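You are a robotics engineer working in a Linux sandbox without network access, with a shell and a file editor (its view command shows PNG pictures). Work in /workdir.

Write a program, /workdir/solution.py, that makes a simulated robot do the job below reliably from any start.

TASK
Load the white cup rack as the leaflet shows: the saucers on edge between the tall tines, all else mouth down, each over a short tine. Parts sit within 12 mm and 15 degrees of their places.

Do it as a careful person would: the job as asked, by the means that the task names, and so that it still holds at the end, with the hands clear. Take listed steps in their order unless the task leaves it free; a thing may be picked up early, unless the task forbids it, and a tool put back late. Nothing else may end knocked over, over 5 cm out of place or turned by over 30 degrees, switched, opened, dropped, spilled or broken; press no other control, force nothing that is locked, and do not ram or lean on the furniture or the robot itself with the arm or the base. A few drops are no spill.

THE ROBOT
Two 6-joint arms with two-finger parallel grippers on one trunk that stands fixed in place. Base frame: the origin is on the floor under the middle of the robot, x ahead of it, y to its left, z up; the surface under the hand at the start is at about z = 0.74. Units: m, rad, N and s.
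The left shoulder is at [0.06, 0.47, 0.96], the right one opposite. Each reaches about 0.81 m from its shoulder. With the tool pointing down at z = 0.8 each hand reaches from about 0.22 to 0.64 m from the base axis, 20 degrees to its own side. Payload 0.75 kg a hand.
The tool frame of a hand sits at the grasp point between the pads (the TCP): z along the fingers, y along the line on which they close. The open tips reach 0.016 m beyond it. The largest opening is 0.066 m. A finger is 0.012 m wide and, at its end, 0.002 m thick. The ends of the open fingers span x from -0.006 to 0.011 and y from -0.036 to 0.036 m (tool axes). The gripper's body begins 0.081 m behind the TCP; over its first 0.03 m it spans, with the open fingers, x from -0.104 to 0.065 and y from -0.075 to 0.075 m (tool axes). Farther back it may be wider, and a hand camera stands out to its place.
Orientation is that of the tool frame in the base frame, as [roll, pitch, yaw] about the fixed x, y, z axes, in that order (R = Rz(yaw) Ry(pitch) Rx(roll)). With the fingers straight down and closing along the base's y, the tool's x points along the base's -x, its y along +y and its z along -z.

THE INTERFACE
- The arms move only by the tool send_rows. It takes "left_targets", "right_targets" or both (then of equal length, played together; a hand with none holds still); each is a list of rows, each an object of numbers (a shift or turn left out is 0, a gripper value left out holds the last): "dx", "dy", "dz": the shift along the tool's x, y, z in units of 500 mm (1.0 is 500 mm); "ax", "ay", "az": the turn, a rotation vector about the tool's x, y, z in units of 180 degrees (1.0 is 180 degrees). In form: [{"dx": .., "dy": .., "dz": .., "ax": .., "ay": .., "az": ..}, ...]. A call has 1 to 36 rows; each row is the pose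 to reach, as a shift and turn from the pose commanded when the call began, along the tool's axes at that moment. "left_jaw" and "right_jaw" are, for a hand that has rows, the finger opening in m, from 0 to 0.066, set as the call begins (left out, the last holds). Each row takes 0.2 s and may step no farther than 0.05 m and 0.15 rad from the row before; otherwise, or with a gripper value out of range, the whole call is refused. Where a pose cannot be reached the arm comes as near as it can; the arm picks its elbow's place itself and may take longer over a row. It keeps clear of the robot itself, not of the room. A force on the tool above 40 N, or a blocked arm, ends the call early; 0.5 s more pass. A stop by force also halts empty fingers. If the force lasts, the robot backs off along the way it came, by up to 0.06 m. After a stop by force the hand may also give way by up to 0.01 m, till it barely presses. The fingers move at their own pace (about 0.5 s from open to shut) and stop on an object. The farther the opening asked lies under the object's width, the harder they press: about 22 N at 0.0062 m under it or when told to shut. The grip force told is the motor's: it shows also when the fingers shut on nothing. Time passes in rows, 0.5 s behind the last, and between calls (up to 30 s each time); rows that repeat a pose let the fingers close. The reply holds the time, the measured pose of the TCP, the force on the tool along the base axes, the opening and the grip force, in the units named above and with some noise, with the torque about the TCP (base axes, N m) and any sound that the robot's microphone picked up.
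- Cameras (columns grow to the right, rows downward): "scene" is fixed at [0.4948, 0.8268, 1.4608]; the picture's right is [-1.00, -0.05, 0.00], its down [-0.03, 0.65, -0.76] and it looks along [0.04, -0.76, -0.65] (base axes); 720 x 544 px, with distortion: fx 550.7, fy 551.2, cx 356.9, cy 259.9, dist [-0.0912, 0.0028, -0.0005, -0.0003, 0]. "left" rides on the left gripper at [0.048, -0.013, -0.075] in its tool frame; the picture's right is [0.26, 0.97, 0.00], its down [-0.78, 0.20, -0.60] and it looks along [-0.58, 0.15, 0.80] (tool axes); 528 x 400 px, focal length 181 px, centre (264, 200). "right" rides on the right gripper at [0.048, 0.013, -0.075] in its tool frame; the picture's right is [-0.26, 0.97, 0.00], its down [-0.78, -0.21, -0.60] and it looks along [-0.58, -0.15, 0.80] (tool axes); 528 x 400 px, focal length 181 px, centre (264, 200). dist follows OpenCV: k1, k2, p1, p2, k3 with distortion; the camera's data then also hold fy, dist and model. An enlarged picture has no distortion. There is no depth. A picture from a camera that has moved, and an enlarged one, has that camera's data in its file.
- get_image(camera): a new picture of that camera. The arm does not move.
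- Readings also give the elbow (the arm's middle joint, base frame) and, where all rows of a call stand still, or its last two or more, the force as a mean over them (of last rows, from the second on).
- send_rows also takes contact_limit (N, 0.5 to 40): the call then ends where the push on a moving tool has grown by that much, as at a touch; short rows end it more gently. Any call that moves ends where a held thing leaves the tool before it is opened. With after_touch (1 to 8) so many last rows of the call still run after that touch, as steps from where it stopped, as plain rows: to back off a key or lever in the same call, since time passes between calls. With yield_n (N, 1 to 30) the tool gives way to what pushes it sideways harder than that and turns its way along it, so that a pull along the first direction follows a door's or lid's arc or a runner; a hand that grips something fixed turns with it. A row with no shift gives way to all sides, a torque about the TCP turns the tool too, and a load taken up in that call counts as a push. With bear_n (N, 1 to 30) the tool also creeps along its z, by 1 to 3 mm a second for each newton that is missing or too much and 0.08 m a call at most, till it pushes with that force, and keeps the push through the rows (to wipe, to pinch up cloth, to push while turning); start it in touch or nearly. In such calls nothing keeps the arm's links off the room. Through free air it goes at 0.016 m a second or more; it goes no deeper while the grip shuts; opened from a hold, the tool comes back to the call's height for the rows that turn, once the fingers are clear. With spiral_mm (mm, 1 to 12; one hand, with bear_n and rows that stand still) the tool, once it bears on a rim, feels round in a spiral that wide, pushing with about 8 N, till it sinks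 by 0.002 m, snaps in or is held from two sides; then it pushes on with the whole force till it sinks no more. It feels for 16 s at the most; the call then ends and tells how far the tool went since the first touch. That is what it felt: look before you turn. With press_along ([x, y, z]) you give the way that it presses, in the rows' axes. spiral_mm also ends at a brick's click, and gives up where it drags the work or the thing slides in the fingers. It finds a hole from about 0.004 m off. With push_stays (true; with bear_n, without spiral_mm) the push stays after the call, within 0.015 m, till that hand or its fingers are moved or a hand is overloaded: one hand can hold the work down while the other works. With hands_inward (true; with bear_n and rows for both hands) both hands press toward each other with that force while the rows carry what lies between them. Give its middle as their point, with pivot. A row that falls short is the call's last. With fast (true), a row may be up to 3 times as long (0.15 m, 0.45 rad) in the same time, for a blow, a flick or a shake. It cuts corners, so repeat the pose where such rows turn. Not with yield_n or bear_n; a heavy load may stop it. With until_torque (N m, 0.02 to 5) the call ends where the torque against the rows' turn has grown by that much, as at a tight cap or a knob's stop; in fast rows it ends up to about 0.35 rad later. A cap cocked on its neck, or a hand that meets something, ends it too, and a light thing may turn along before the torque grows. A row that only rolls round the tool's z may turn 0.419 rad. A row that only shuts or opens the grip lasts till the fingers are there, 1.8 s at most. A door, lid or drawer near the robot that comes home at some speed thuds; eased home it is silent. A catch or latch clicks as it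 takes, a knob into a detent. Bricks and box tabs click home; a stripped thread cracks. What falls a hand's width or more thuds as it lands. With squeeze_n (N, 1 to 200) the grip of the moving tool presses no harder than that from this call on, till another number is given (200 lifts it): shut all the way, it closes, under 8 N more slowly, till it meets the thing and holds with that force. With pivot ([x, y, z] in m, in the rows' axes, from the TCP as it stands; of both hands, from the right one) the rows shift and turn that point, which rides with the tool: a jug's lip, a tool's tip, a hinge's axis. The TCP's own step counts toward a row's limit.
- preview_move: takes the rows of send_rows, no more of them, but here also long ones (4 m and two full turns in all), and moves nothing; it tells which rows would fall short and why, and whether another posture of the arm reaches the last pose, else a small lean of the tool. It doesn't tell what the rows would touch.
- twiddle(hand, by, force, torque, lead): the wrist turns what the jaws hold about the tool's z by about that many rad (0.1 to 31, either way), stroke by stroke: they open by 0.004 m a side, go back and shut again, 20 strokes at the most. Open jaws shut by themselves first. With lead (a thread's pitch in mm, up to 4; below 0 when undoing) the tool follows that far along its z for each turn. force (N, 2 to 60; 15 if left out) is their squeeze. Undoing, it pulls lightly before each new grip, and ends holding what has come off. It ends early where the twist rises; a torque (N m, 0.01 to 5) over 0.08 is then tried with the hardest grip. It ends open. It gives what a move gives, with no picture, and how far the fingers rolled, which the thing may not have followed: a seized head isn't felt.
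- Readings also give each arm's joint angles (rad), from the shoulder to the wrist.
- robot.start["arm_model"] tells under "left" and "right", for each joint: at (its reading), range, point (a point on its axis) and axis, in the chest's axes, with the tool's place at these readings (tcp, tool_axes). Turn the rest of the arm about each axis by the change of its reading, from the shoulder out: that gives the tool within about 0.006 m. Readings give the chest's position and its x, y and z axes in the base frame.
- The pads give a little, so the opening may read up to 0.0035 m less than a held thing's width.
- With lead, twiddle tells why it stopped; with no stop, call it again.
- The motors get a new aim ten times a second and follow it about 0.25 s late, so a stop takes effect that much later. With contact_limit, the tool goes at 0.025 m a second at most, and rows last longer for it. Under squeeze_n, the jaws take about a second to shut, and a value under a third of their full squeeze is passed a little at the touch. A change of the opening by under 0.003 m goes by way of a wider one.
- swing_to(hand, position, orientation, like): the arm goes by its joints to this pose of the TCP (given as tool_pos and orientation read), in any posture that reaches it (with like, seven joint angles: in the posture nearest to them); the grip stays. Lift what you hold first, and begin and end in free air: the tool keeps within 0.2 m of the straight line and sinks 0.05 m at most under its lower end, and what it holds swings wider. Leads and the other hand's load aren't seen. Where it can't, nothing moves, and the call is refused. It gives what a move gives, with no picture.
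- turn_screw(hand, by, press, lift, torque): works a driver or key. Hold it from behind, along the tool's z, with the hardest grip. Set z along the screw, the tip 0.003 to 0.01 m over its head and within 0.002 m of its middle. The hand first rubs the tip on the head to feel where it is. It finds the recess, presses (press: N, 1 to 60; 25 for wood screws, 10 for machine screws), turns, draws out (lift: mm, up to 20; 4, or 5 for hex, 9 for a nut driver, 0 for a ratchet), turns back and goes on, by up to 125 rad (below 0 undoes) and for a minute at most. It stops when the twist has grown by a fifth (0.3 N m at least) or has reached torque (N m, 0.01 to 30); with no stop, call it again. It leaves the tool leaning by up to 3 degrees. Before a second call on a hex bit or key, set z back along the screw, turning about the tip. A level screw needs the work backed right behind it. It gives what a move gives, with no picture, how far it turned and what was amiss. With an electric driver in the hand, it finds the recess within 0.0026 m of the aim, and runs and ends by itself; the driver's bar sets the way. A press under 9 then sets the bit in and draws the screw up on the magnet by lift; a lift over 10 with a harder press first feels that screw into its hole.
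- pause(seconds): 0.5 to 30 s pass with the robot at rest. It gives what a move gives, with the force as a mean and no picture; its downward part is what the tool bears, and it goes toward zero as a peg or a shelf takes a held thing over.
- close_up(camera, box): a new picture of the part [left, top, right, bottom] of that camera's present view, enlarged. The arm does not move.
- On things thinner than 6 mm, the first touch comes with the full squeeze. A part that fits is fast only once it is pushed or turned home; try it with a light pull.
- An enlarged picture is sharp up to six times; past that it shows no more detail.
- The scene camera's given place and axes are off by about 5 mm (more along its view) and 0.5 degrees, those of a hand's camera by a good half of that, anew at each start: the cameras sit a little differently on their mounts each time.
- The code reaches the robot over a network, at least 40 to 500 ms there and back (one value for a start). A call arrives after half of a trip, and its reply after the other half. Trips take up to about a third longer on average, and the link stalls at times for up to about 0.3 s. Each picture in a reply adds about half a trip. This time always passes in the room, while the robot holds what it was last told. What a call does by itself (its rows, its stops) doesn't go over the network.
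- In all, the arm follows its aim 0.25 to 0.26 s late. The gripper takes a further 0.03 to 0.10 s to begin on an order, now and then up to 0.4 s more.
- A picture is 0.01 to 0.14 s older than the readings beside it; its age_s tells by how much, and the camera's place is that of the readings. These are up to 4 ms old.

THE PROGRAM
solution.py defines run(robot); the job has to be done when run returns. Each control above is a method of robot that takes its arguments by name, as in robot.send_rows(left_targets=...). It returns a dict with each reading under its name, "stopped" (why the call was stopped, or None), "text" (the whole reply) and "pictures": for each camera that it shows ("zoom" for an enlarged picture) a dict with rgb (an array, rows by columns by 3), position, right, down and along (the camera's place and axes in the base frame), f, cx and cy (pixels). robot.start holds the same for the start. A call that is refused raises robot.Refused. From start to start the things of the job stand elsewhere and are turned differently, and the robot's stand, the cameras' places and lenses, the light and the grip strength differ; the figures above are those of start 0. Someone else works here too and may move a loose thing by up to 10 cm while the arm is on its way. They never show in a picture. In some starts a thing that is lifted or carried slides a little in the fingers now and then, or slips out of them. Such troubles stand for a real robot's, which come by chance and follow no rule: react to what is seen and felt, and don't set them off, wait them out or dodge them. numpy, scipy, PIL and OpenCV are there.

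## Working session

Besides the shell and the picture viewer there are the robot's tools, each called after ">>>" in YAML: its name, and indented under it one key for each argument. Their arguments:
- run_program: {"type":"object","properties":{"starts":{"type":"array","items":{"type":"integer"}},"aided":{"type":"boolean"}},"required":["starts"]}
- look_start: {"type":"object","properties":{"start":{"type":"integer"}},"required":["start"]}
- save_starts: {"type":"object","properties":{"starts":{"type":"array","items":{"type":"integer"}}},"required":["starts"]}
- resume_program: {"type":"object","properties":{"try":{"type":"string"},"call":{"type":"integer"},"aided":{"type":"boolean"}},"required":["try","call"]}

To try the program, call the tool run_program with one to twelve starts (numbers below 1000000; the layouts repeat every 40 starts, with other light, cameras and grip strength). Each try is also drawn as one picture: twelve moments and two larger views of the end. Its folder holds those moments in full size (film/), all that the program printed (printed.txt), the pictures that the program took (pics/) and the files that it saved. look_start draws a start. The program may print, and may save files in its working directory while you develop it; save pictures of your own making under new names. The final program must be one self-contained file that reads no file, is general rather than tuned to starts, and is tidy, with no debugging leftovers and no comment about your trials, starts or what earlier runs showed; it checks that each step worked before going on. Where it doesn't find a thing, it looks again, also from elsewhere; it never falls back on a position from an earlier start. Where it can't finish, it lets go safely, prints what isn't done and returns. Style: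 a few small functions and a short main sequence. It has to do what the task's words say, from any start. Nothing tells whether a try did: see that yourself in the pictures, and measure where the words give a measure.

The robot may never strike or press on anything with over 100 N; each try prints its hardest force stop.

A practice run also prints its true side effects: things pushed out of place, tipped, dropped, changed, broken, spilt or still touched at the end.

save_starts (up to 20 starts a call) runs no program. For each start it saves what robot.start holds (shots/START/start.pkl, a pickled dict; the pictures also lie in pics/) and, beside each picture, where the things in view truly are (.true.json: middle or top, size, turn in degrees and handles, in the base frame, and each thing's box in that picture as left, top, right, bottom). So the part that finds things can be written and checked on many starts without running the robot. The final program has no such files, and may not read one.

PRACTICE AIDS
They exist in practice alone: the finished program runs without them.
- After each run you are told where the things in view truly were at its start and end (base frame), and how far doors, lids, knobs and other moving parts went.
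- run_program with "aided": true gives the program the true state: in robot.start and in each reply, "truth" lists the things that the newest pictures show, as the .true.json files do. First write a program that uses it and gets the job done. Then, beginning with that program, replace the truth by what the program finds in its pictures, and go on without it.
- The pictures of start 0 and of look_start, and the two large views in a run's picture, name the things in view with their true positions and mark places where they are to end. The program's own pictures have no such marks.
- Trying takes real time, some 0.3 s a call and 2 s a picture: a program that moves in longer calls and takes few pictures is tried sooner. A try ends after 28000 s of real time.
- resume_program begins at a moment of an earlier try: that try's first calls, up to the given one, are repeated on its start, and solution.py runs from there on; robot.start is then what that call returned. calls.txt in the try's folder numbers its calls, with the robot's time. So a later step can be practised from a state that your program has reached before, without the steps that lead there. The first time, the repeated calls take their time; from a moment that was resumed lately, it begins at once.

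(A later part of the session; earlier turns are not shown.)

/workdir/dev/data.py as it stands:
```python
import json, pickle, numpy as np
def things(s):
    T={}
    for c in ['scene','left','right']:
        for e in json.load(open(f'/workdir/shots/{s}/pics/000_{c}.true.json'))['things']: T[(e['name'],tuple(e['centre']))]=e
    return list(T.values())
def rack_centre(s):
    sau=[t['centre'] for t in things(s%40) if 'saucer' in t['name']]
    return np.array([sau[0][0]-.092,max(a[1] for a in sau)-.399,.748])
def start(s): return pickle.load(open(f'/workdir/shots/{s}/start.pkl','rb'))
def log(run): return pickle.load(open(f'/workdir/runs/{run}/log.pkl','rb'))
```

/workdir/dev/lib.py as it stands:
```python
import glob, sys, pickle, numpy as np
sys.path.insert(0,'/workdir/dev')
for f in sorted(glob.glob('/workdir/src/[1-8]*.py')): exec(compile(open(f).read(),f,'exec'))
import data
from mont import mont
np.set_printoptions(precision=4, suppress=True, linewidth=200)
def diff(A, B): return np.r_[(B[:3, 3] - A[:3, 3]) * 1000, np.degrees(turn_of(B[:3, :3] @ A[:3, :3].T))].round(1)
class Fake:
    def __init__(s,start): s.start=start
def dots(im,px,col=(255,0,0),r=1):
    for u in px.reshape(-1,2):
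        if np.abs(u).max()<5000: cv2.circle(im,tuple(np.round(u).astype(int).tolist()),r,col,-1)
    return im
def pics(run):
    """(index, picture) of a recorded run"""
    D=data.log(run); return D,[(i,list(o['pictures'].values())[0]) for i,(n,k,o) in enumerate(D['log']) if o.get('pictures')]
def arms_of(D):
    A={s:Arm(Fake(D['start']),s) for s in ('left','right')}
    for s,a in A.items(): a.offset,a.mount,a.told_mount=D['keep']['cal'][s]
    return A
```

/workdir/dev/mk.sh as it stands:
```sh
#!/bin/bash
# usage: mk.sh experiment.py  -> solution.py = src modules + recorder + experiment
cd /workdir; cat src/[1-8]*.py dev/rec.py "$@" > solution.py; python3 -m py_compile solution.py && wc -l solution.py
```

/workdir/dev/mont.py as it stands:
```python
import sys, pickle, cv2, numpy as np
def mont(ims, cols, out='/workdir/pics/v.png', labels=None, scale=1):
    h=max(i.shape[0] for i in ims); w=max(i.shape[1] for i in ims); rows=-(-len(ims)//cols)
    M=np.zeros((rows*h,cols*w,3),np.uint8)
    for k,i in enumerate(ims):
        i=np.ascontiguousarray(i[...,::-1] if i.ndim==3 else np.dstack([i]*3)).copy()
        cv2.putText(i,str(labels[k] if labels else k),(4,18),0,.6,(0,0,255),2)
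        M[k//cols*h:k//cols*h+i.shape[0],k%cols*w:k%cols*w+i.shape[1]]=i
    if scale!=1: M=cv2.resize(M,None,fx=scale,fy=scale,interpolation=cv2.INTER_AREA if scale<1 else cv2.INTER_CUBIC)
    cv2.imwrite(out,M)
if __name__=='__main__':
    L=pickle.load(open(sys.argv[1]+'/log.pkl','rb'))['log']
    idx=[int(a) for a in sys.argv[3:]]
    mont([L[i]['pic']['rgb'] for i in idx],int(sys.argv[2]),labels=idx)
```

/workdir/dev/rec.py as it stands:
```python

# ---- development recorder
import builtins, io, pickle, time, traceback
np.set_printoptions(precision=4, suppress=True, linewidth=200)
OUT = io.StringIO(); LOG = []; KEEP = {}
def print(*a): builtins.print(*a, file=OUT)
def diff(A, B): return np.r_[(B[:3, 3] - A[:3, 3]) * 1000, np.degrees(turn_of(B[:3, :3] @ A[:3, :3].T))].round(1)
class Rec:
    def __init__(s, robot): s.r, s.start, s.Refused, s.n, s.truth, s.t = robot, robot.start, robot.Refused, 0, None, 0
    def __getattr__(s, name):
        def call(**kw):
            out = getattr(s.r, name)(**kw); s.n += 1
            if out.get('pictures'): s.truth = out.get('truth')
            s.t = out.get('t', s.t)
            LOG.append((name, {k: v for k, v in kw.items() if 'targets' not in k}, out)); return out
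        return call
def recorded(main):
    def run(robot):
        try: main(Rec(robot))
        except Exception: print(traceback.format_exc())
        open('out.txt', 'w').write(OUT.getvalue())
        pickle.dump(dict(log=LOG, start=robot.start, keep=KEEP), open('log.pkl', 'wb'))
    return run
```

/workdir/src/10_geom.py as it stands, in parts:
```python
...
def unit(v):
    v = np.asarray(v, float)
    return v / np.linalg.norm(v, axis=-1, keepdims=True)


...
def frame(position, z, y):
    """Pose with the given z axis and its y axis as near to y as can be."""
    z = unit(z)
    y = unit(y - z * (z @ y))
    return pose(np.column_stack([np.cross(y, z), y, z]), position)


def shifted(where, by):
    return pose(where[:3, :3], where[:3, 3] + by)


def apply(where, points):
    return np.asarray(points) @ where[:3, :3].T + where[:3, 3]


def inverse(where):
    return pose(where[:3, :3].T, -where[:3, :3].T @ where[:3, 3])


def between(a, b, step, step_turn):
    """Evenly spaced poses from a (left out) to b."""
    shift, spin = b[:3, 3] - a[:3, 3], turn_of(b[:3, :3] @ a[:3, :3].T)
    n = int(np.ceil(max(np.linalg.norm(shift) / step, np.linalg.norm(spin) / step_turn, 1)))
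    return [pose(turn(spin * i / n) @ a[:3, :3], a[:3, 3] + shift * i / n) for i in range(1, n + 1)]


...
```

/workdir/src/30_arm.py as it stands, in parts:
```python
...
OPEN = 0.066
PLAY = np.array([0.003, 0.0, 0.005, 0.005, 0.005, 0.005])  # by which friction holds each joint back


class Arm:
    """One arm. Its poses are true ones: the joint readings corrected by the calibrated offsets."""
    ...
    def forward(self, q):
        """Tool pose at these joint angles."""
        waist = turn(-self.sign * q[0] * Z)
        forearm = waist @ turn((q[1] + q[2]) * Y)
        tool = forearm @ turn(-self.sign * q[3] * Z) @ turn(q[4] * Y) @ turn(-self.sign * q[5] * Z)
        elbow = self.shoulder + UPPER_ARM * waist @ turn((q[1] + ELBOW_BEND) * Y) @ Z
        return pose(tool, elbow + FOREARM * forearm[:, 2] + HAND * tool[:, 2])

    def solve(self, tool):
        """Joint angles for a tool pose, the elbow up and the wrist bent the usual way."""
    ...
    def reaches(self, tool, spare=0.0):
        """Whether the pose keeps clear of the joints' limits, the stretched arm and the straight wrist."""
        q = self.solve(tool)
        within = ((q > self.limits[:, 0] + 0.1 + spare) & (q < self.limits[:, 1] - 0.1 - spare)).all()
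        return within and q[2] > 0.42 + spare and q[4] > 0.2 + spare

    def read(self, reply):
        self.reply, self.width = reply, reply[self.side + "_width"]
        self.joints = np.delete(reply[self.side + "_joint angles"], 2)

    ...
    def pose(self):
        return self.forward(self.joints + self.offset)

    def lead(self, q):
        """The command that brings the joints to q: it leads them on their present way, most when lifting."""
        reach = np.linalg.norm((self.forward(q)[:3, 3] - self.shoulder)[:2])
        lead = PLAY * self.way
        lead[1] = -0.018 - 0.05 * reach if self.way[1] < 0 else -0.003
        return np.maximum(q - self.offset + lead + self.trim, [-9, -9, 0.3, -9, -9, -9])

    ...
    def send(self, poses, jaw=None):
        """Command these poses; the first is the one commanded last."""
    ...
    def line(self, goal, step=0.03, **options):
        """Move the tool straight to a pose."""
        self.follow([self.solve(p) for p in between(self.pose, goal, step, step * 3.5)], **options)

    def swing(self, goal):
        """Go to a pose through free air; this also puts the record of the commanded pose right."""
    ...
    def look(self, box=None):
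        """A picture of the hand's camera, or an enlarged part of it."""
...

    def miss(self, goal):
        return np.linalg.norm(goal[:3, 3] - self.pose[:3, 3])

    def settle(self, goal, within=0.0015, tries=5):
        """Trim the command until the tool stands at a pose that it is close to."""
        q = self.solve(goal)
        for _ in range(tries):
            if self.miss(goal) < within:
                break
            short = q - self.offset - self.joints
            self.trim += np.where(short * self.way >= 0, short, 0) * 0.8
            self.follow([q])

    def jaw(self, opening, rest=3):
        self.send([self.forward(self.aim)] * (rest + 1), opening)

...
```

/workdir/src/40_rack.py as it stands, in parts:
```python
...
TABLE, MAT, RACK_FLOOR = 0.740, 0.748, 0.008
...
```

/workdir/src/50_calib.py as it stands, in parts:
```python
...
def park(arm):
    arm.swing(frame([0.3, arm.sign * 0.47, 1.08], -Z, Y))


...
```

View /workdir/pics/v.png

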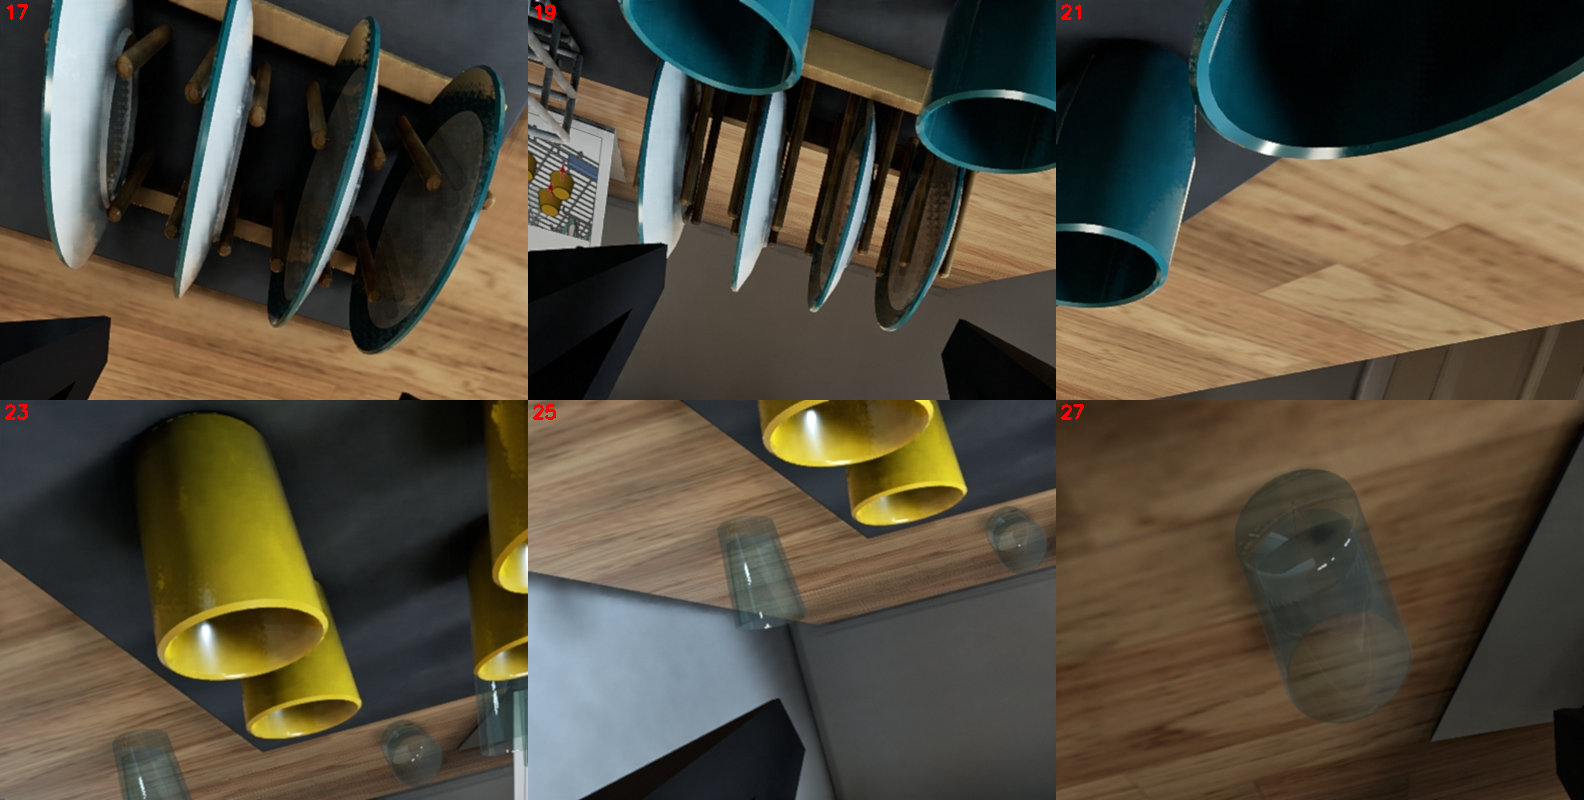

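```bash
cd /workdir/dev && python3 -c "
from lib import *
D=data.log('009_start0')
for n,k,o in D['log'][57:]:
    if n!='get_image': print(n,o['t'],np.delete(k['like'],2) if 'like' in k else '',np.delete(o['right_joint angles'],2),o['right_tool_pos'])
print([t for t in D['start']['truth'] if 'saucer' in t['name']][0])
import numpy as np
E=[]
for run in ('009_start0','009_start1'):
  D=data.log(run); last={s:np.delete(D['start'][s+'_joint angles'],2) for s in ('left','right')}
  for n,k,o in D['log'][:57]:
    if n=='swing_to':
        q=np.delete(o[k['hand']+'_joint angles'],2); a=np.delete(k['like'],2); E.append(np.r_[np.sign(a-last[k['hand']]),(q-a)*1000]); last[k['hand']]=q
E=np.array(E)
for j in range(6):
    for s in (-1,1): m=E[:,j]==s; print(j,s,m.sum(),E[m,6+j].mean().round(1),E[m,6+j].std().round(1))
"
```

```text
swing_to 113.1 [0.8603 0.5854 0.9238 0.0312 1.5975 0.8651] [0.859 0.592 0.935 0.028 1.602 0.864] [0.3948, -0.0735, 0.9889]
send_rows 114.1  [0.859 0.59  0.932 0.031 1.602 0.859] [0.3952, -0.0726, 0.9912]
send_rows 115.1  [0.859 0.59  0.93  0.026 1.6   0.852] [0.3962, -0.073, 0.9918]
send_rows 116.1  [0.859 0.588 0.927 0.019 1.607 0.857] [0.3967, -0.0745, 0.993]
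swing_to 117.6 [0.8543 0.5854 0.9338 0.0312 1.5975 1.6505] [0.859 0.592 0.93  0.028 1.599 1.646] [0.3963, -0.0723, 0.9909]
send_rows 118.6  [0.855 0.592 0.93  0.031 1.614 1.649] [0.3945, -0.0757, 0.9905]
send_rows 119.6  [0.855 0.59  0.932 0.024 1.599 1.646] [0.3977, -0.0742, 0.9909]
send_rows 120.6  [0.86  0.59  0.93  0.028 1.607 1.644] [0.3945, -0.0735, 0.9921]
send_rows 121.6  [0.859 0.588 0.929 0.03  1.602 1.642] [0.3955, -0.0723, 0.9937]
send_rows 122.6  [0.857 0.586 0.922 0.024 1.606 1.642] [0.3976, -0.0736, 0.9961]
swing_to 124.1 [0.8603 0.5854 0.9338 0.0312 1.5975 2.4359] [0.859 0.592 0.93  0.028 1.599 2.428] [0.3957, -0.0724, 0.9906]
send_rows 125.1  [0.859 0.592 0.934 0.031 1.604 2.436] [0.3941, -0.0732, 0.9896]
send_rows 126.1  [0.859 0.59  0.925 0.026 1.613 2.433] [0.3949, -0.0738, 0.9933]
send_rows 127.1  [0.859 0.59  0.923 0.024 1.609 2.433] [0.3955, -0.0732, 0.9936]
swing_to 132.1 [ 0.8543  0.5445  0.9338  0.0312  1.5975 -3.0719] [ 0.86   0.588  0.935  0.028  1.593 -3.054] [0.3957, -0.0721, 0.9914]
send_rows 133.1  [ 0.859  0.586  0.925  0.028  1.616 -3.058] [0.3941, -0.074, 0.9951]
send_rows 134.1  [ 0.86   0.593  0.932  0.024  1.595 -3.058] [0.3963, -0.0721, 0.9896]
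send_rows 134.9  [ 0.86   0.593  0.932  0.024  1.595 -3.058] [0.3962, -0.0721, 0.989]
send_rows 135.9  [ 0.86   0.593  0.934  0.024  1.595 -3.058] [0.3959, -0.0723, 0.9886]
send_rows 136.8  [ 0.86   0.593  0.935  0.024  1.606 -3.06 ] [0.3948, -0.074, 0.9883]
send_rows 138.6  [ 0.862  0.595  0.934  0.023  1.602 -3.058] [0.3945, -0.0729, 0.9881]
{'name': 'espresso saucer', 'centre': [0.62, 0.449, 0.808], 'size': [0.115, 0.115, 0.014], 'yaw': -90.0, 'tilt': 89, 'foot_top_z': [0.75, 0.865]}
0 -1 29 3.8 1.8
0 1 32 -3.3 1.6
1 -1 30 30.5 10.5
1 1 31 4.6 3.4
2 -1 32 12.6 4.8
2 1 29 -5.1 2.4
3 -1 27 5.3 4.7
3 1 28 -5.5 4.7
4 -1 30 5.5 3.7
4 1 31 -4.3 3.3
5 -1 12 4.3 3.5
5 1 49 -3.8 3.4
```

```bash
cd /workdir && python3 - <<'E'
s=open('src/30_arm.py').read()
s=s.replace('''PLAY = np.array([0.003, 0.0, 0.005, 0.005, 0.005, 0.005])  # by which friction holds each joint back
''','''PLAY = np.array([0.0035, 0.0, 0.008, 0.005, 0.005, 0.004])  # by which friction holds each joint back
''')
s=s.replace('''        lead[1] = -0.018 - 0.05 * reach if self.way[1] < 0 else -0.003
''','''        lead[1:3] += [-0.015 - 0.045 * reach if self.way[1] < 0 else -0.007, -0.004]
''')
i=s.index('    def miss('); j=s.index('    def jaw(')
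s=s[:i]+'''    def miss(self, goal):
        return np.linalg.norm(goal[:3, 3] - self.pose[:3, 3])

    def settle(self, goal, within=0.002, tries=3):
        """Trim the command until the tool stands at a pose that it is close to."""
        q = self.solve(goal)
        for _ in range(tries):
            if self.miss(goal) < within:
                break
            before, self.trim = self.forward(self.aim), self.trim + 0.7 * (q - self.offset - self.joints)
            self.aim = self.lead(q)
            self.send([before] + between(before, self.forward(self.aim), 0.045, 0.14))

'''+s[j:]
open('src/30_arm.py','w').write(s)
E
cat >> dev/rec.py <<'E'
def restore(robot, run):
    D = pickle.load(open('/workdir/runs/%s/log.pkl' % run, 'rb')); now = robot.start
    robot.start = D['start']; arms = Arm(robot, 'left'), Arm(robot, 'right')
    for a in arms:
        a.offset, a.mount, a.told_mount = D['keep']['cal'][a.side]; a.read(now)
    KEEP.update(rack=D['keep']['rack'], cal=D['keep']['cal'])
    sau = [t['centre'] for t in D['start']['truth'] if 'saucer' in t['name']]
    true_rack = pose(np.eye(3), [sau[0][0] - .090, max(t[1] for t in sau) - .399, MAT])
    KEEP['fix'] = D['keep']['rack'] @ inverse(true_rack)
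    for a in arms: park(a)
    return arms, D['keep']['rack'], D['start']['truth']
def true_at(t): return apply(KEEP['fix'], t['centre'])
def tell(robot, arm, name, tag, cam=None):
    """truth of the thing nearest to the tool"""
    v = (cam or arm).look(); T = arm.pose
    c = [t for t in robot.truth if name in t['name']]
    if not c: print(tag, 'not in view'); return v
    t = min(c, key=lambda t: np.linalg.norm(true_at(t) - T[:3, 3]))
    print(tag, robot.n, 'in tool', (apply(inverse(T), true_at(t)) * 1000).round(1), 'at', t['centre'], 'yaw', t['yaw'], 'tilt', t['tilt'], 'w %.1f' % (arm.width * 1000), 'grip', arm.reply[arm.side + '_grasp_force'], 'tool z', T[:3, 2].round(2), 'y', T[:3, 1].round(2))
    return v
def go(arm, G, tag=None, **kw):
    assert arm.reaches(G), (tag, arm.solve(G))
    arm.line(G, **kw); a = diff(G, arm.pose); arm.settle(G)
    if tag: print(tag, a, diff(G, arm.pose))
def sw(arm, G):
    assert arm.reaches(G), arm.solve(G)
    arm.swing(G)
def back(G, d): return shifted(G, -d * G[:3, 2])
E
cat > dev/e6.py <<'E'
@recorded
def run(robot):
    (L, R), rack, truth = restore(robot, '009_start1')
    c = true_at([t for t in truth if t['name'] == 'espresso cup'][1])
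    G = frame(c + .019 * Z, -Z, X + Y); G = shifted(G, -.0025 * G[:3, 0])
    sw(L, back(G, .16)); go(L, back(G, .05), 'pre'); go(L, G, 'at', step=.012)
    tell(robot, L, 'espresso cup', 'open'); L.jaw(0, 5); tell(robot, L, 'espresso cup', 'shut')
    L.line(back(G, .17)); tell(robot, L, 'espresso cup', 'lifted')
    # station
    y = unit([.35, 1, 0]); S = frame([.42, .1, .98], -Z, y)
    sw(L, S); L.settle(S); o = apply(L.pose, [.0025, 0, .019])
    H = frame(o + .010 * Z, y, np.cross(y, Z))
    if not R.reaches(H): H = frame(o + .010 * Z, y, -np.cross(y, Z))
    H = shifted(H, -.0025 * H[:3, 0]); print(R.solve(H), H[:3, 0])
    sw(R, back(H, .1)); go(R, back(H, .06), 'hpre'); tell(robot, L, 'espresso cup', 'station', R)
    go(R, H, 'h', step=.012); tell(robot, R, 'espresso cup', 'h open'); L.look()
    R.jaw(0, 5); tell(robot, R, 'espresso cup', 'h shut'); L.jaw(OPEN); L.line(back(S, .07), step=.015); tell(robot, R, 'espresso cup', 'h alone', L)
    print('holder rest', diff(H, R.pose))
    H2 = frame(o - .010 * Z, y, -H[:3, 1]); H2 = shifted(H2, -.0025 * H2[:3, 0]); print(R.solve(H2))
    R.line(back(H, .08)); sw(R, back(H2, .08)); go(R, H2, 'h2'); tell(robot, R, 'espresso cup', 'rolled'); L.look()
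    o = apply(R.pose, [.0025, 0, 0]) + .010 * Z
    S = frame(o + .012 * Z, -Z, y); S = shifted(S, -.0025 * S[:3, 0])
    go(L, back(S, .04), 'p pre'); go(L, S, 'p', step=.012); tell(robot, L, 'espresso cup', 'p open'); L.jaw(0, 5); tell(robot, L, 'espresso cup', 'p shut')
    R.jaw(OPEN); R.line(back(H2, .1), step=.015); tell(robot, L, 'espresso cup', 'p alone', R); park(R)
    place = apply(rack, [-.033, .1415, .008 + .027 + .012 + .002])
    G = frame(place, -Z, X + Y); G = shifted(G, -.0025 * G[:3, 0])
    sw(L, back(G, .15)); go(L, back(G, .06), 'over'); tell(robot, L, 'espresso cup', 'over'); go(L, G, 'down', step=.01); tell(robot, L, 'espresso cup', 'down')
    L.jaw(OPEN); L.line(back(G, .15), step=.02); tell(robot, L, 'espresso cup', 'placed')
    # saucer
    c = true_at([t for t in truth if 'saucer' in t['name']][3])
    z = unit([.5, 0, -.866]); G = frame(c - .047 * z - .004 * Y, z, Y); G = shifted(G, -.0025 * G[:3, 0])
    L.jaw(.024); sw(L, shifted(back(G, .05), .1 * Z)); go(L, back(G, .05), 'pre'); tell(robot, L, 'saucer', 'pre'); go(L, G, 'at', step=.01); tell(robot, L, 'saucer', 'open')
    L.jaw(0, 5); tell(robot, L, 'saucer', 'shut'); print(diff(G, L.pose), L.reply['left_force'])
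    L.line(shifted(G, .04 * Z), step=.01); tell(robot, L, 'saucer', 'half'); L.line(shifted(G, .14 * Z), step=.02); tell(robot, L, 'saucer', 'lifted')
    sw(L, frame([.42, .1, 1.02], z, Y)); sw(R, frame([.42, -.12, .99], Y, X)); tell(robot, L, 'saucer', 'shown', R)
E
dev/mk.sh dev/e6.py; sed -n 54,59p runs/009_start1/calls.txt | cut -c1-200
```

```text
532 solution.py
54 70.5 s swing_to
55 70.6 s get_image
56 73.1 s swing_to
57 73.1 s get_image
58 75.7 s swing_to
59 75.7 s get_image
```

>>> resume_program:
  try: "009_start1"
  call: 2
  aided: true

```text
start 1: the program ran to its end; ended at 37 s after 33 calls; force stops 0; side effects: cr cup1 is still touched; picture: runs/010_start1/film.png
truly, at the start (base frame, m): espresso saucer middle [0.52, 0.399, 0.808], turned -90.0 degrees; espresso saucer middle [0.52, 0.353, 0.808], turned -90.0 degrees; espresso saucer middle [0.52, 0.307, 0.808], turned -90.0 degrees; espresso saucer middle [0.52, 0.261, 0.808], turned -90.0 degrees; espresso cup middle [0.405, 0.38, 0.775], turned -90.0 degrees; espresso cup middle [0.405, 0.285, 0.775], turned -90.0 degrees; espresso cup middle [0.313, 0.38, 0.775], turned -90.0 degrees; espresso cup middle [0.313, 0.285, 0.775], turned -90.0 degrees; shot glass middle [0.604, -0.433, 0.778], turned -67.0 degrees; shot glass middle [0.498, -0.509, 0.76], turned 13.0 degrees; shot glass middle [0.567, -0.246, 0.778], turned 74.0 degrees; shot glass middle [0.701, -0.287, 0.77], turned -108.0 degrees; egg cup middle [0.388, -0.28, 0.77], turned -90.0 degrees; egg cup middle [0.388, -0.372, 0.77], turned -90.0 degrees; egg cup middle [0.307, -0.263, 0.77], turned -86.0 degrees; egg cup middle [0.316, -0.366, 0.77], turned -5.0 degrees
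truly, at the end (base frame, m): espresso saucer middle [0.52, 0.399, 0.808], turned -90.0 degrees; espresso saucer middle [0.52, 0.353, 0.808], turned -90.0 degrees; espresso saucer middle [0.52, 0.307, 0.808], turned -90.0 degrees; espresso saucer middle [0.52, 0.261, 0.808], turned -90.0 degrees; espresso cup middle [0.405, 0.38, 0.775], turned -90.0 degrees; espresso cup middle [0.397, 0.025, 0.957], turned -65.0 degrees; espresso cup middle [0.313, 0.38, 0.775], turned -90.0 degrees; espresso cup middle [0.313, 0.285, 0.775], turned -90.0 degrees; shot glass middle [0.604, -0.433, 0.778], turned -67.0 degrees; shot glass middle [0.498, -0.509, 0.76], turned 13.0 degrees; egg cup middle [0.388, -0.28, 0.77], turned -90.0 degrees; egg cup middle [0.388, -0.372, 0.77], turned -90.0 degrees; egg cup middle [0.307, -0.263, 0.77], turned -86.0 degrees; egg cup middle [0.316, -0.366, 0.77], turned -5.0 degrees; cup rack middle [0.428, 0.0, 0.793], turned -90.0 degrees; grey work board middle [0.43, 0.0, 0.786], turned -90.0 degrees
```

```bash
cd /workdir && cat runs/010_start1/out.txt | cut -c1-220; cd dev; python3 -c "
from lib import *
D,P=pics('010_start1'); mont([p['rgb'] for i,p in P],3,labels=[i+1 for i,p in P])"
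```

```text
pre [-1.6  1.1 -0.8  0.1 -0.2 -0.7] [-0.4 -1.2 -0.9  0.  -0.  -0.1]
at [ 2.3 -2.3  5.6 -0.3 -0.4 -0.2] [ 0.7 -0.1  0.2 -0.1 -0.1  0.3]
open 11 in tool [ 3.1 -0.4 19.2] at [0.405, 0.285, 0.775] yaw -90.0 tilt 0 w 65.9 grip 0.0 tool z [ 0. -0. -1.] y [ 0.7   0.71 -0.  ]
shut 13 in tool [ 2.9 -1.2 18.4] at [0.405, 0.285, 0.775] yaw -90.0 tilt 0 w 51.0 grip 23.0 tool z [-0.   -0.01 -1.  ] y [ 0.7   0.71 -0.  ]
lifted 15 in tool [ 3.6 -0.6 18.1] at [0.407, 0.286, 0.94] yaw -90.0 tilt 0 w 51.0 grip 23.1 tool z [-0.01 -0.   -1.  ] y [ 0.71  0.71 -0.01]
[0.9204 0.7153 1.497  2.6448 0.7043 0.3918] [-0.  0.  1.]
hpre [-0.1  0.8  2.   0.2  0.   0.1] [ 0.2  1.2 -0.2  0.1  0.1  0.1]
station 20 in tool [ 2.1 -0.2 18.3] at [0.421, 0.104, 0.96] yaw -65.0 tilt 1 w 51.0 grip 23.1 tool z [-0.    0.01 -1.  ] y [0.33 0.94 0.  ]
h [-2.6 -0.3 -2.8 -0.3 -0.   0.1] [ 0.4  0.8 -1.6 -0.3  0.1  0.1]
h open 25 in tool [-5.1  0.6 -2. ] at [0.421, 0.103, 0.96] yaw -65.0 tilt 1 w 66.1 grip 0.1 tool z [ 0.33  0.94 -0.01] y [ 0.94 -0.33 -0.  ]
h shut 28 in tool [-5.6 -0.6 -2.3] at [0.421, 0.103, 0.96] yaw -65.0 tilt 1 w 49.3 grip 23.0 tool z [ 0.33  0.94 -0.  ] y [ 0.94 -0.33 -0.  ]
h alone 31 in tool [-5.6  0.  -1.1] at [0.422, 0.104, 0.96] yaw -65.0 tilt 1 w 49.3 grip 23.0 tool z [ 0.33  0.94 -0.  ] y [ 0.94 -0.33 -0.  ]
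holder rest [ 1.7  0.7 -1.2 -0.   0.1 -0.2]
[ 0.9204  0.7464  1.497   2.6615  0.7317 -2.7719]
Traceback (most recent call last):
  File "solution.py", line 216, in swing
    self.read(self.robot.swing_to(
              ~~~~~~~~~~~~~~~~~~~^
  File "solution.py", line 458, in call
    out = getattr(s.r, name)(**kw); s.n += 1
Refused: it found no way there; nothing moved

During handling of the above exception, another exception occurred:

Traceback (most recent call last):
  File "solution.py", line 465, in run
    try: main(Rec(robot))
         ~~~~^^^^^^^^^^^^
  File "solution.py", line 517, in run
    R.line(back(H, .08)); sw(R, back(H2, .08)); go(R, H2, 'h2'); tell(robot, R, 'espresso cup', 'rolled'); L.look()
                          ~~^^^^^^^^^^^^^^^^^^
  File "solution.py", line 496, in sw
    arm.swing(G)
    ~~~~~~~~~^^^
  File "solution.py", line 220, in swing
    raise Trouble(f"the {self.side} arm cannot swing there: {refusal}")
<run_path>.Trouble: the right arm cannot swing there: it found no way there; nothing moved
```

View /workdir/pics/v.png

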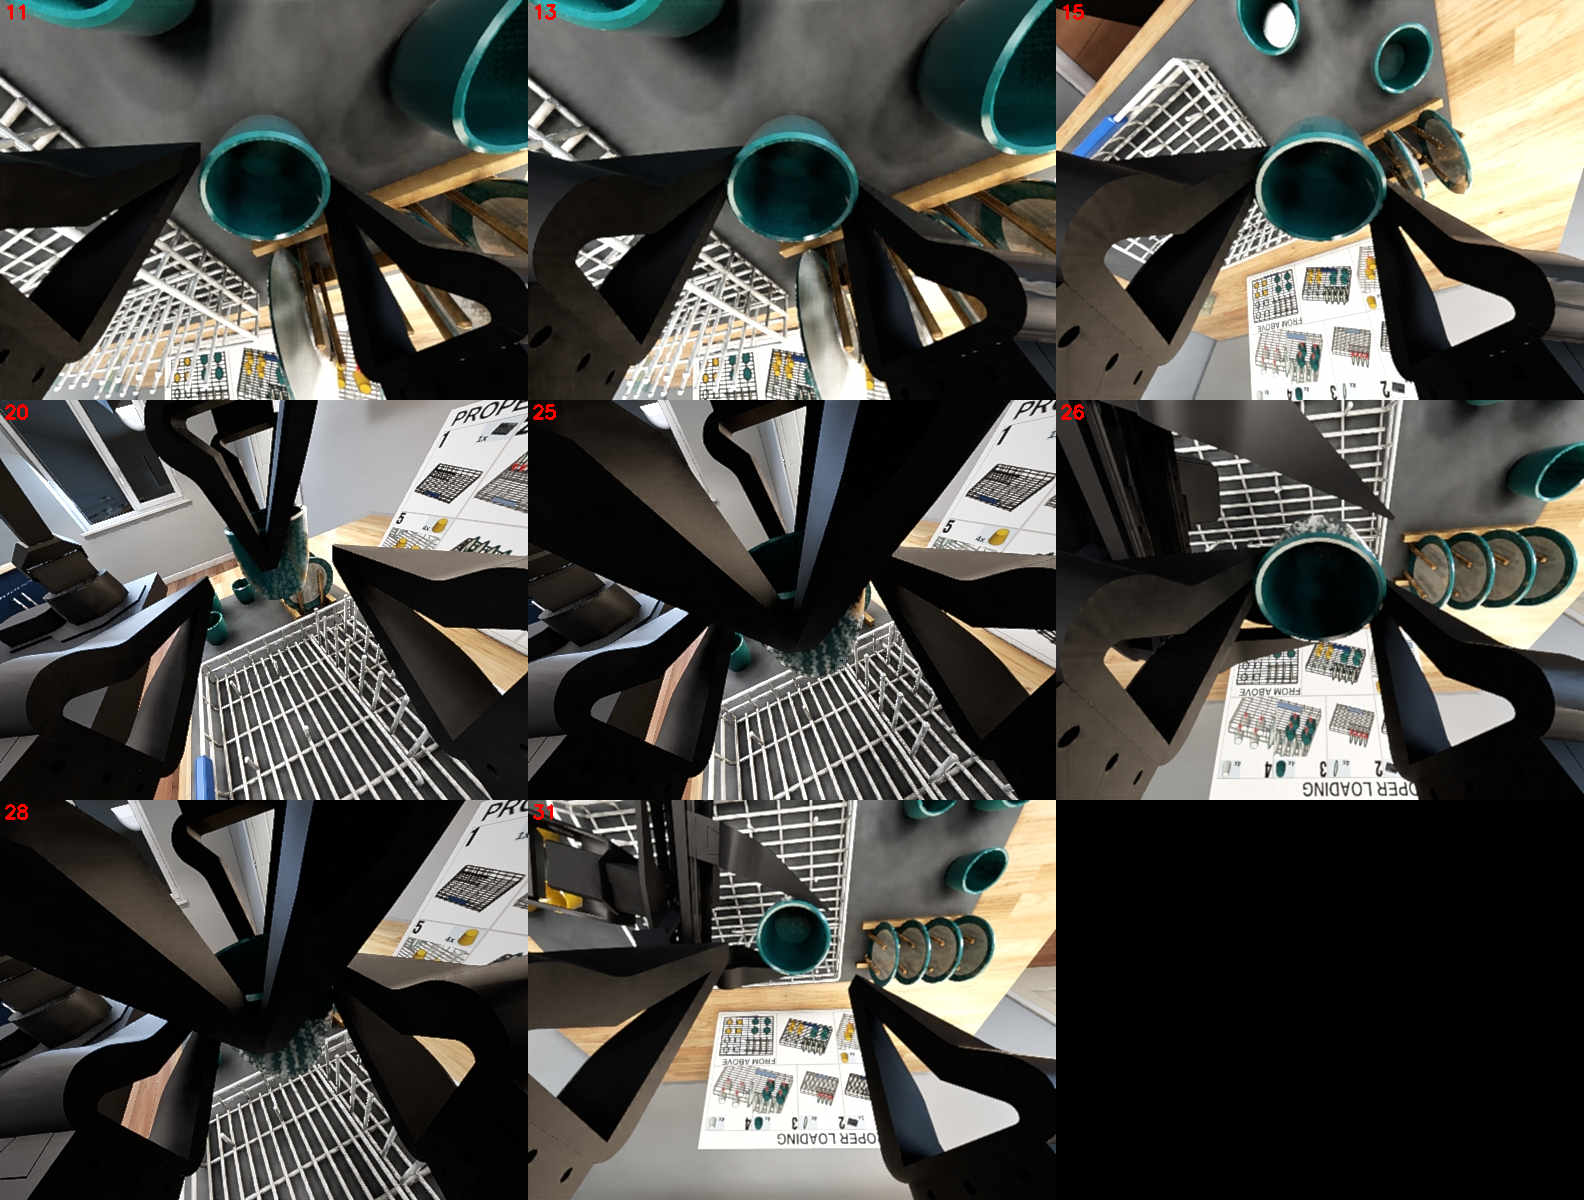

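```bash
cd /workdir && python3 - <<'E'
s=open('dev/e6.py').read()
s=s.replace("R.line(back(H, .08)); sw(R, back(H2, .08)); go(R, H2, 'h2');","""
    for d in (.0, .03, .06, .1, .14):
        L.line(shifted(back(S, .07), d * y)) ; R.line(back(H, .08))
        try: sw(R, back(H2, .08)); print('swing ok at', d); break
        except Trouble as e: print(d, e)
    go(R, H2, 'h2');""".lstrip())
s=s.replace("go(L, back(S, .04), 'p pre');","L.line(back(S, .08)); go(L, back(S, .04), 'p pre');")
s=s.replace("tell(robot, L, 'espresso cup', 'open'); ","").replace("; tell(robot, L, 'espresso cup', 'shut')","").replace("; tell(robot, L, 'espresso cup', 'lifted')","").replace("; tell(robot, L, 'espresso cup', 'station', R)","").replace("; tell(robot, R, 'espresso cup', 'h open'); L.look()","").replace("tell(robot, R, 'espresso cup', 'h shut'); ","")
open('dev/e6.py','w').write(s)
E
dev/mk.sh dev/e6.py
```

```text
536 solution.py
```

>>> resume_program:
  try: "009_start1"
  call: 2
  aided: true

```text
start 1: the program ran to its end; ended at 119 s after 89 calls; force stops 0; side effects: cr saucer3 is still touched; picture: runs/011_start1/film.png
truly, at the start (base frame, m): espresso saucer middle [0.52, 0.399, 0.808], turned -90.0 degrees; espresso saucer middle [0.52, 0.353, 0.808], turned -90.0 degrees; espresso saucer middle [0.52, 0.307, 0.808], turned -90.0 degrees; espresso saucer middle [0.52, 0.261, 0.808], turned -90.0 degrees; espresso cup middle [0.405, 0.38, 0.775], turned -90.0 degrees; espresso cup middle [0.405, 0.285, 0.775], turned -90.0 degrees; espresso cup middle [0.313, 0.38, 0.775], turned -90.0 degrees; espresso cup middle [0.313, 0.285, 0.775], turned -90.0 degrees; shot glass middle [0.604, -0.433, 0.778], turned -67.0 degrees; shot glass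 middle [0.498, -0.509, 0.76], turned 13.0 degrees; shot glass middle [0.567, -0.246, 0.778], turned 74.0 degrees; shot glass middle [0.701, -0.287, 0.77], turned -108.0 degrees; egg cup middle [0.388, -0.28, 0.77], turned -90.0 degrees; egg cup middle [0.388, -0.372, 0.77], turned -90.0 degrees; egg cup middle [0.307, -0.263, 0.77], turned -86.0 degrees; egg cup middle [0.316, -0.366, 0.77], turned -5.0 degrees
truly, at the end (base frame, m): espresso saucer middle [0.52, 0.399, 0.808], turned -90.0 degrees; espresso saucer middle [0.52, 0.353, 0.808], turned -90.0 degrees; espresso saucer middle [0.52, 0.307, 0.808], turned -90.0 degrees; espresso saucer middle [0.442, 0.094, 0.978], turned -94.0 degrees; espresso cup middle [0.405, 0.38, 0.775], turned -90.0 degrees; espresso cup middle [0.44, 0.075, 0.783], turned 174.0 degrees; espresso cup middle [0.313, 0.38, 0.775], turned -90.0 degrees; espresso cup middle [0.313, 0.285, 0.775], turned -90.0 degrees; shot glass middle [0.604, -0.433, 0.778], turned -67.0 degrees; shot glass middle [0.567, -0.246, 0.778], turned 74.0 degrees; shot glass middle [0.701, -0.287, 0.77], turned -108.0 degrees; egg cup middle [0.388, -0.28, 0.77], turned -90.0 degrees; egg cup middle [0.388, -0.372, 0.77], turned -90.0 degrees; egg cup middle [0.307, -0.263, 0.77], turned -86.0 degrees; egg cup middle [0.316, -0.366, 0.77], turned -5.0 degrees; cup rack middle [0.428, 0.0, 0.793], turned -90.0 degrees
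```

```bash
cd /workdir && cat runs/011_start1/out.txt | cut -c1-220; cd dev; python3 -c "
from lib import *
D,P=pics('011_start1'); mont([p['rgb'] for i,p in P],4,labels=[i+1 for i,p in P],scale=.85)"
```

```text
pre [-1.4  1.1 -0.8  0.2 -0.3 -0.7] [-1.4  1.1 -0.8  0.2 -0.3 -0.7]
at [-0.9 -2.  -0.4  0.1 -0.3 -0.8] [-0.1 -0.6 -0.4  0.1 -0.3 -0.5]
[0.9204 0.7072 1.5134 2.6494 0.7115 0.3858] [-0.  0.  1.]
hpre [-1.8  0.3  2.4 -0.1  0.  -0.2] [ 1.4  0.6  0.2  0.2  0.2 -0.2]
h [ 1.1 -0.6 -3.5  0.2 -0.2  0.2] [ 0.9  0.9 -5.5 -0.6  0.2  0. ]
h alone 21 in tool [-0.7 -2.5 -0.6] at [0.418, 0.102, 0.959] yaw -64.0 tilt 1 w 49.1 grip 23.1 tool z [ 0.34  0.94 -0.01] y [ 0.94 -0.34 -0.  ]
holder rest [ 1.7 -0.2 -7.1 -0.7  0.5 -0.3]
[ 0.9204  0.7384  1.5134  2.6658  0.7392 -2.7777]
0.0 the right arm cannot swing there: it found no way there; nothing moved
0.03 the right arm cannot swing there: it found no way there; nothing moved
0.06 the right arm cannot swing there: it found no way there; nothing moved
0.1 the right arm cannot swing there: it found no way there; nothing moved
0.14 the right arm cannot swing there: it found no way there; nothing moved
h2 [ -5.8  -8.6  -2.2  -7.6 -20.4  -0.6] [  -8.6    1.1   -7.   -51.6 -135.5    1. ]
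rolled 36 in tool [-0.4 -1.  -0.4] at [0.409, 0.103, 0.945] yaw -73.0 tilt 35 w 49.1 grip 23.7 tool z [ 0.37  0.93 -0.03] y [ 0.75 -0.32 -0.57]
p pre [-1.4  0.9 -7.   0.8  0.5  0. ] [ 0.3 -0.6 -0.5 -0.1 -0.   0.2]
p [ 1.4 -1.8  6.1 -0.4 -0.3  0.2] [ 0.6 -0.9  0.4 -0.2 -0.1 -0.2]
p open 45 in tool [ 6.3  1.3 23.2] at [0.409, 0.104, 0.946] yaw -73.0 tilt 35 w 65.9 grip 0.1 tool z [ 0. -0. -1.] y [ 0.33  0.94 -0.  ]
p shut 47 in tool [ 6.6  0.6 23.2] at [0.408, 0.104, 0.946] yaw -73.0 tilt 35 w 51.7 grip 23.1 tool z [ 0. -0. -1.] y [ 0.33  0.94 -0.  ]
p alone 51 in tool [ 6.   1.9 22.2] at [0.409, 0.105, 0.947] yaw -72.0 tilt 32 w 51.7 grip 23.1 tool z [ 0. -0. -1.] y [ 0.33  0.94 -0.  ]
over [ 1.   0.2  0.9  0.2 -0.1 -0.2] [ 1.   0.2  0.9  0.2 -0.1 -0.2]
over 55 in tool [ 6.2  0.9 23.9] at [0.396, 0.145, 0.834] yaw -97.0 tilt 33 w 51.7 grip 23.2 tool z [ 0.  0. -1.] y [0.71 0.7  0.  ]
down [ 6.5 -1.5 10.9 -1.1 -1.5 -0. ] [-3.8 -0.7 -7.2  0.6  0.6 -0.4]
down 60 in tool [-18.1   0.1 -22.5] at [0.408, 0.126, 0.812] yaw -163.0 tilt 115 w 43.1 grip 22.8 tool z [-0.01  0.01 -1.  ] y [ 0.71  0.7  -0.  ]
placed 63 in tool [-94.2 -10.2 140.9] at [0.44, 0.075, 0.783] yaw 174.0 tilt 180 w 65.9 grip 0.1 tool z [-0.  0. -1.] y [ 0.71  0.7  -0.  ]
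pre [ 0.2  2.   0.1  0.2 -0.   0. ] [-1.7 -0.3 -2.1 -0.2  0.5  0.2]
pre 70 in tool [-0.9  4.4 96. ] at [0.52, 0.261, 0.808] yaw -90.0 tilt 89 w 23.5 grip 0.2 tool z [ 0.49 -0.   -0.87] y [-0.  1. -0.]
at [ 0.8 -3.5  2.  -0.2 -0.   0.1] [ 1.  -1.3 -0.3 -0.4 -0.2 -0.2]
open 75 in tool [ 3.4  5.6 46.2] at [0.52, 0.261, 0.808] yaw -90.0 tilt 89 w 23.5 grip 0.1 tool z [ 0.5  -0.01 -0.86] y [ 0.    1.   -0.01]
shut 77 in tool [ 3.1  0.6 45.4] at [0.52, 0.261, 0.808] yaw -85.0 tilt 88 w 7.3 grip 22.7 tool z [ 0.5   0.   -0.87] y [-0.  1.  0.]
[ 1.3  3.2 -1.2  0.2 -0.1  0.1] [2.8, 0.8, 4.8]
half 79 in tool [ 2.5 -1.6 45.8] at [0.511, 0.261, 0.832] yaw -114.0 tilt 87 w 6.8 grip 23.3 tool z [ 0.47  0.02 -0.88] y [-0.01  1.    0.02]
lifted 81 in tool [ 3.4 -6.4 45. ] at [0.515, 0.252, 0.943] yaw -98.0 tilt 79 w 4.5 grip 22.8 tool z [ 0.48  0.   -0.88] y [0. 1. 0.]
shown 84 in tool [ 1.4 -8.1 44.6] at [0.442, 0.094, 0.978] yaw -94.0 tilt 79 w 4.5 grip 22.3 tool z [ 0.49 -0.   -0.87] y [ 0.  1. -0.]
```

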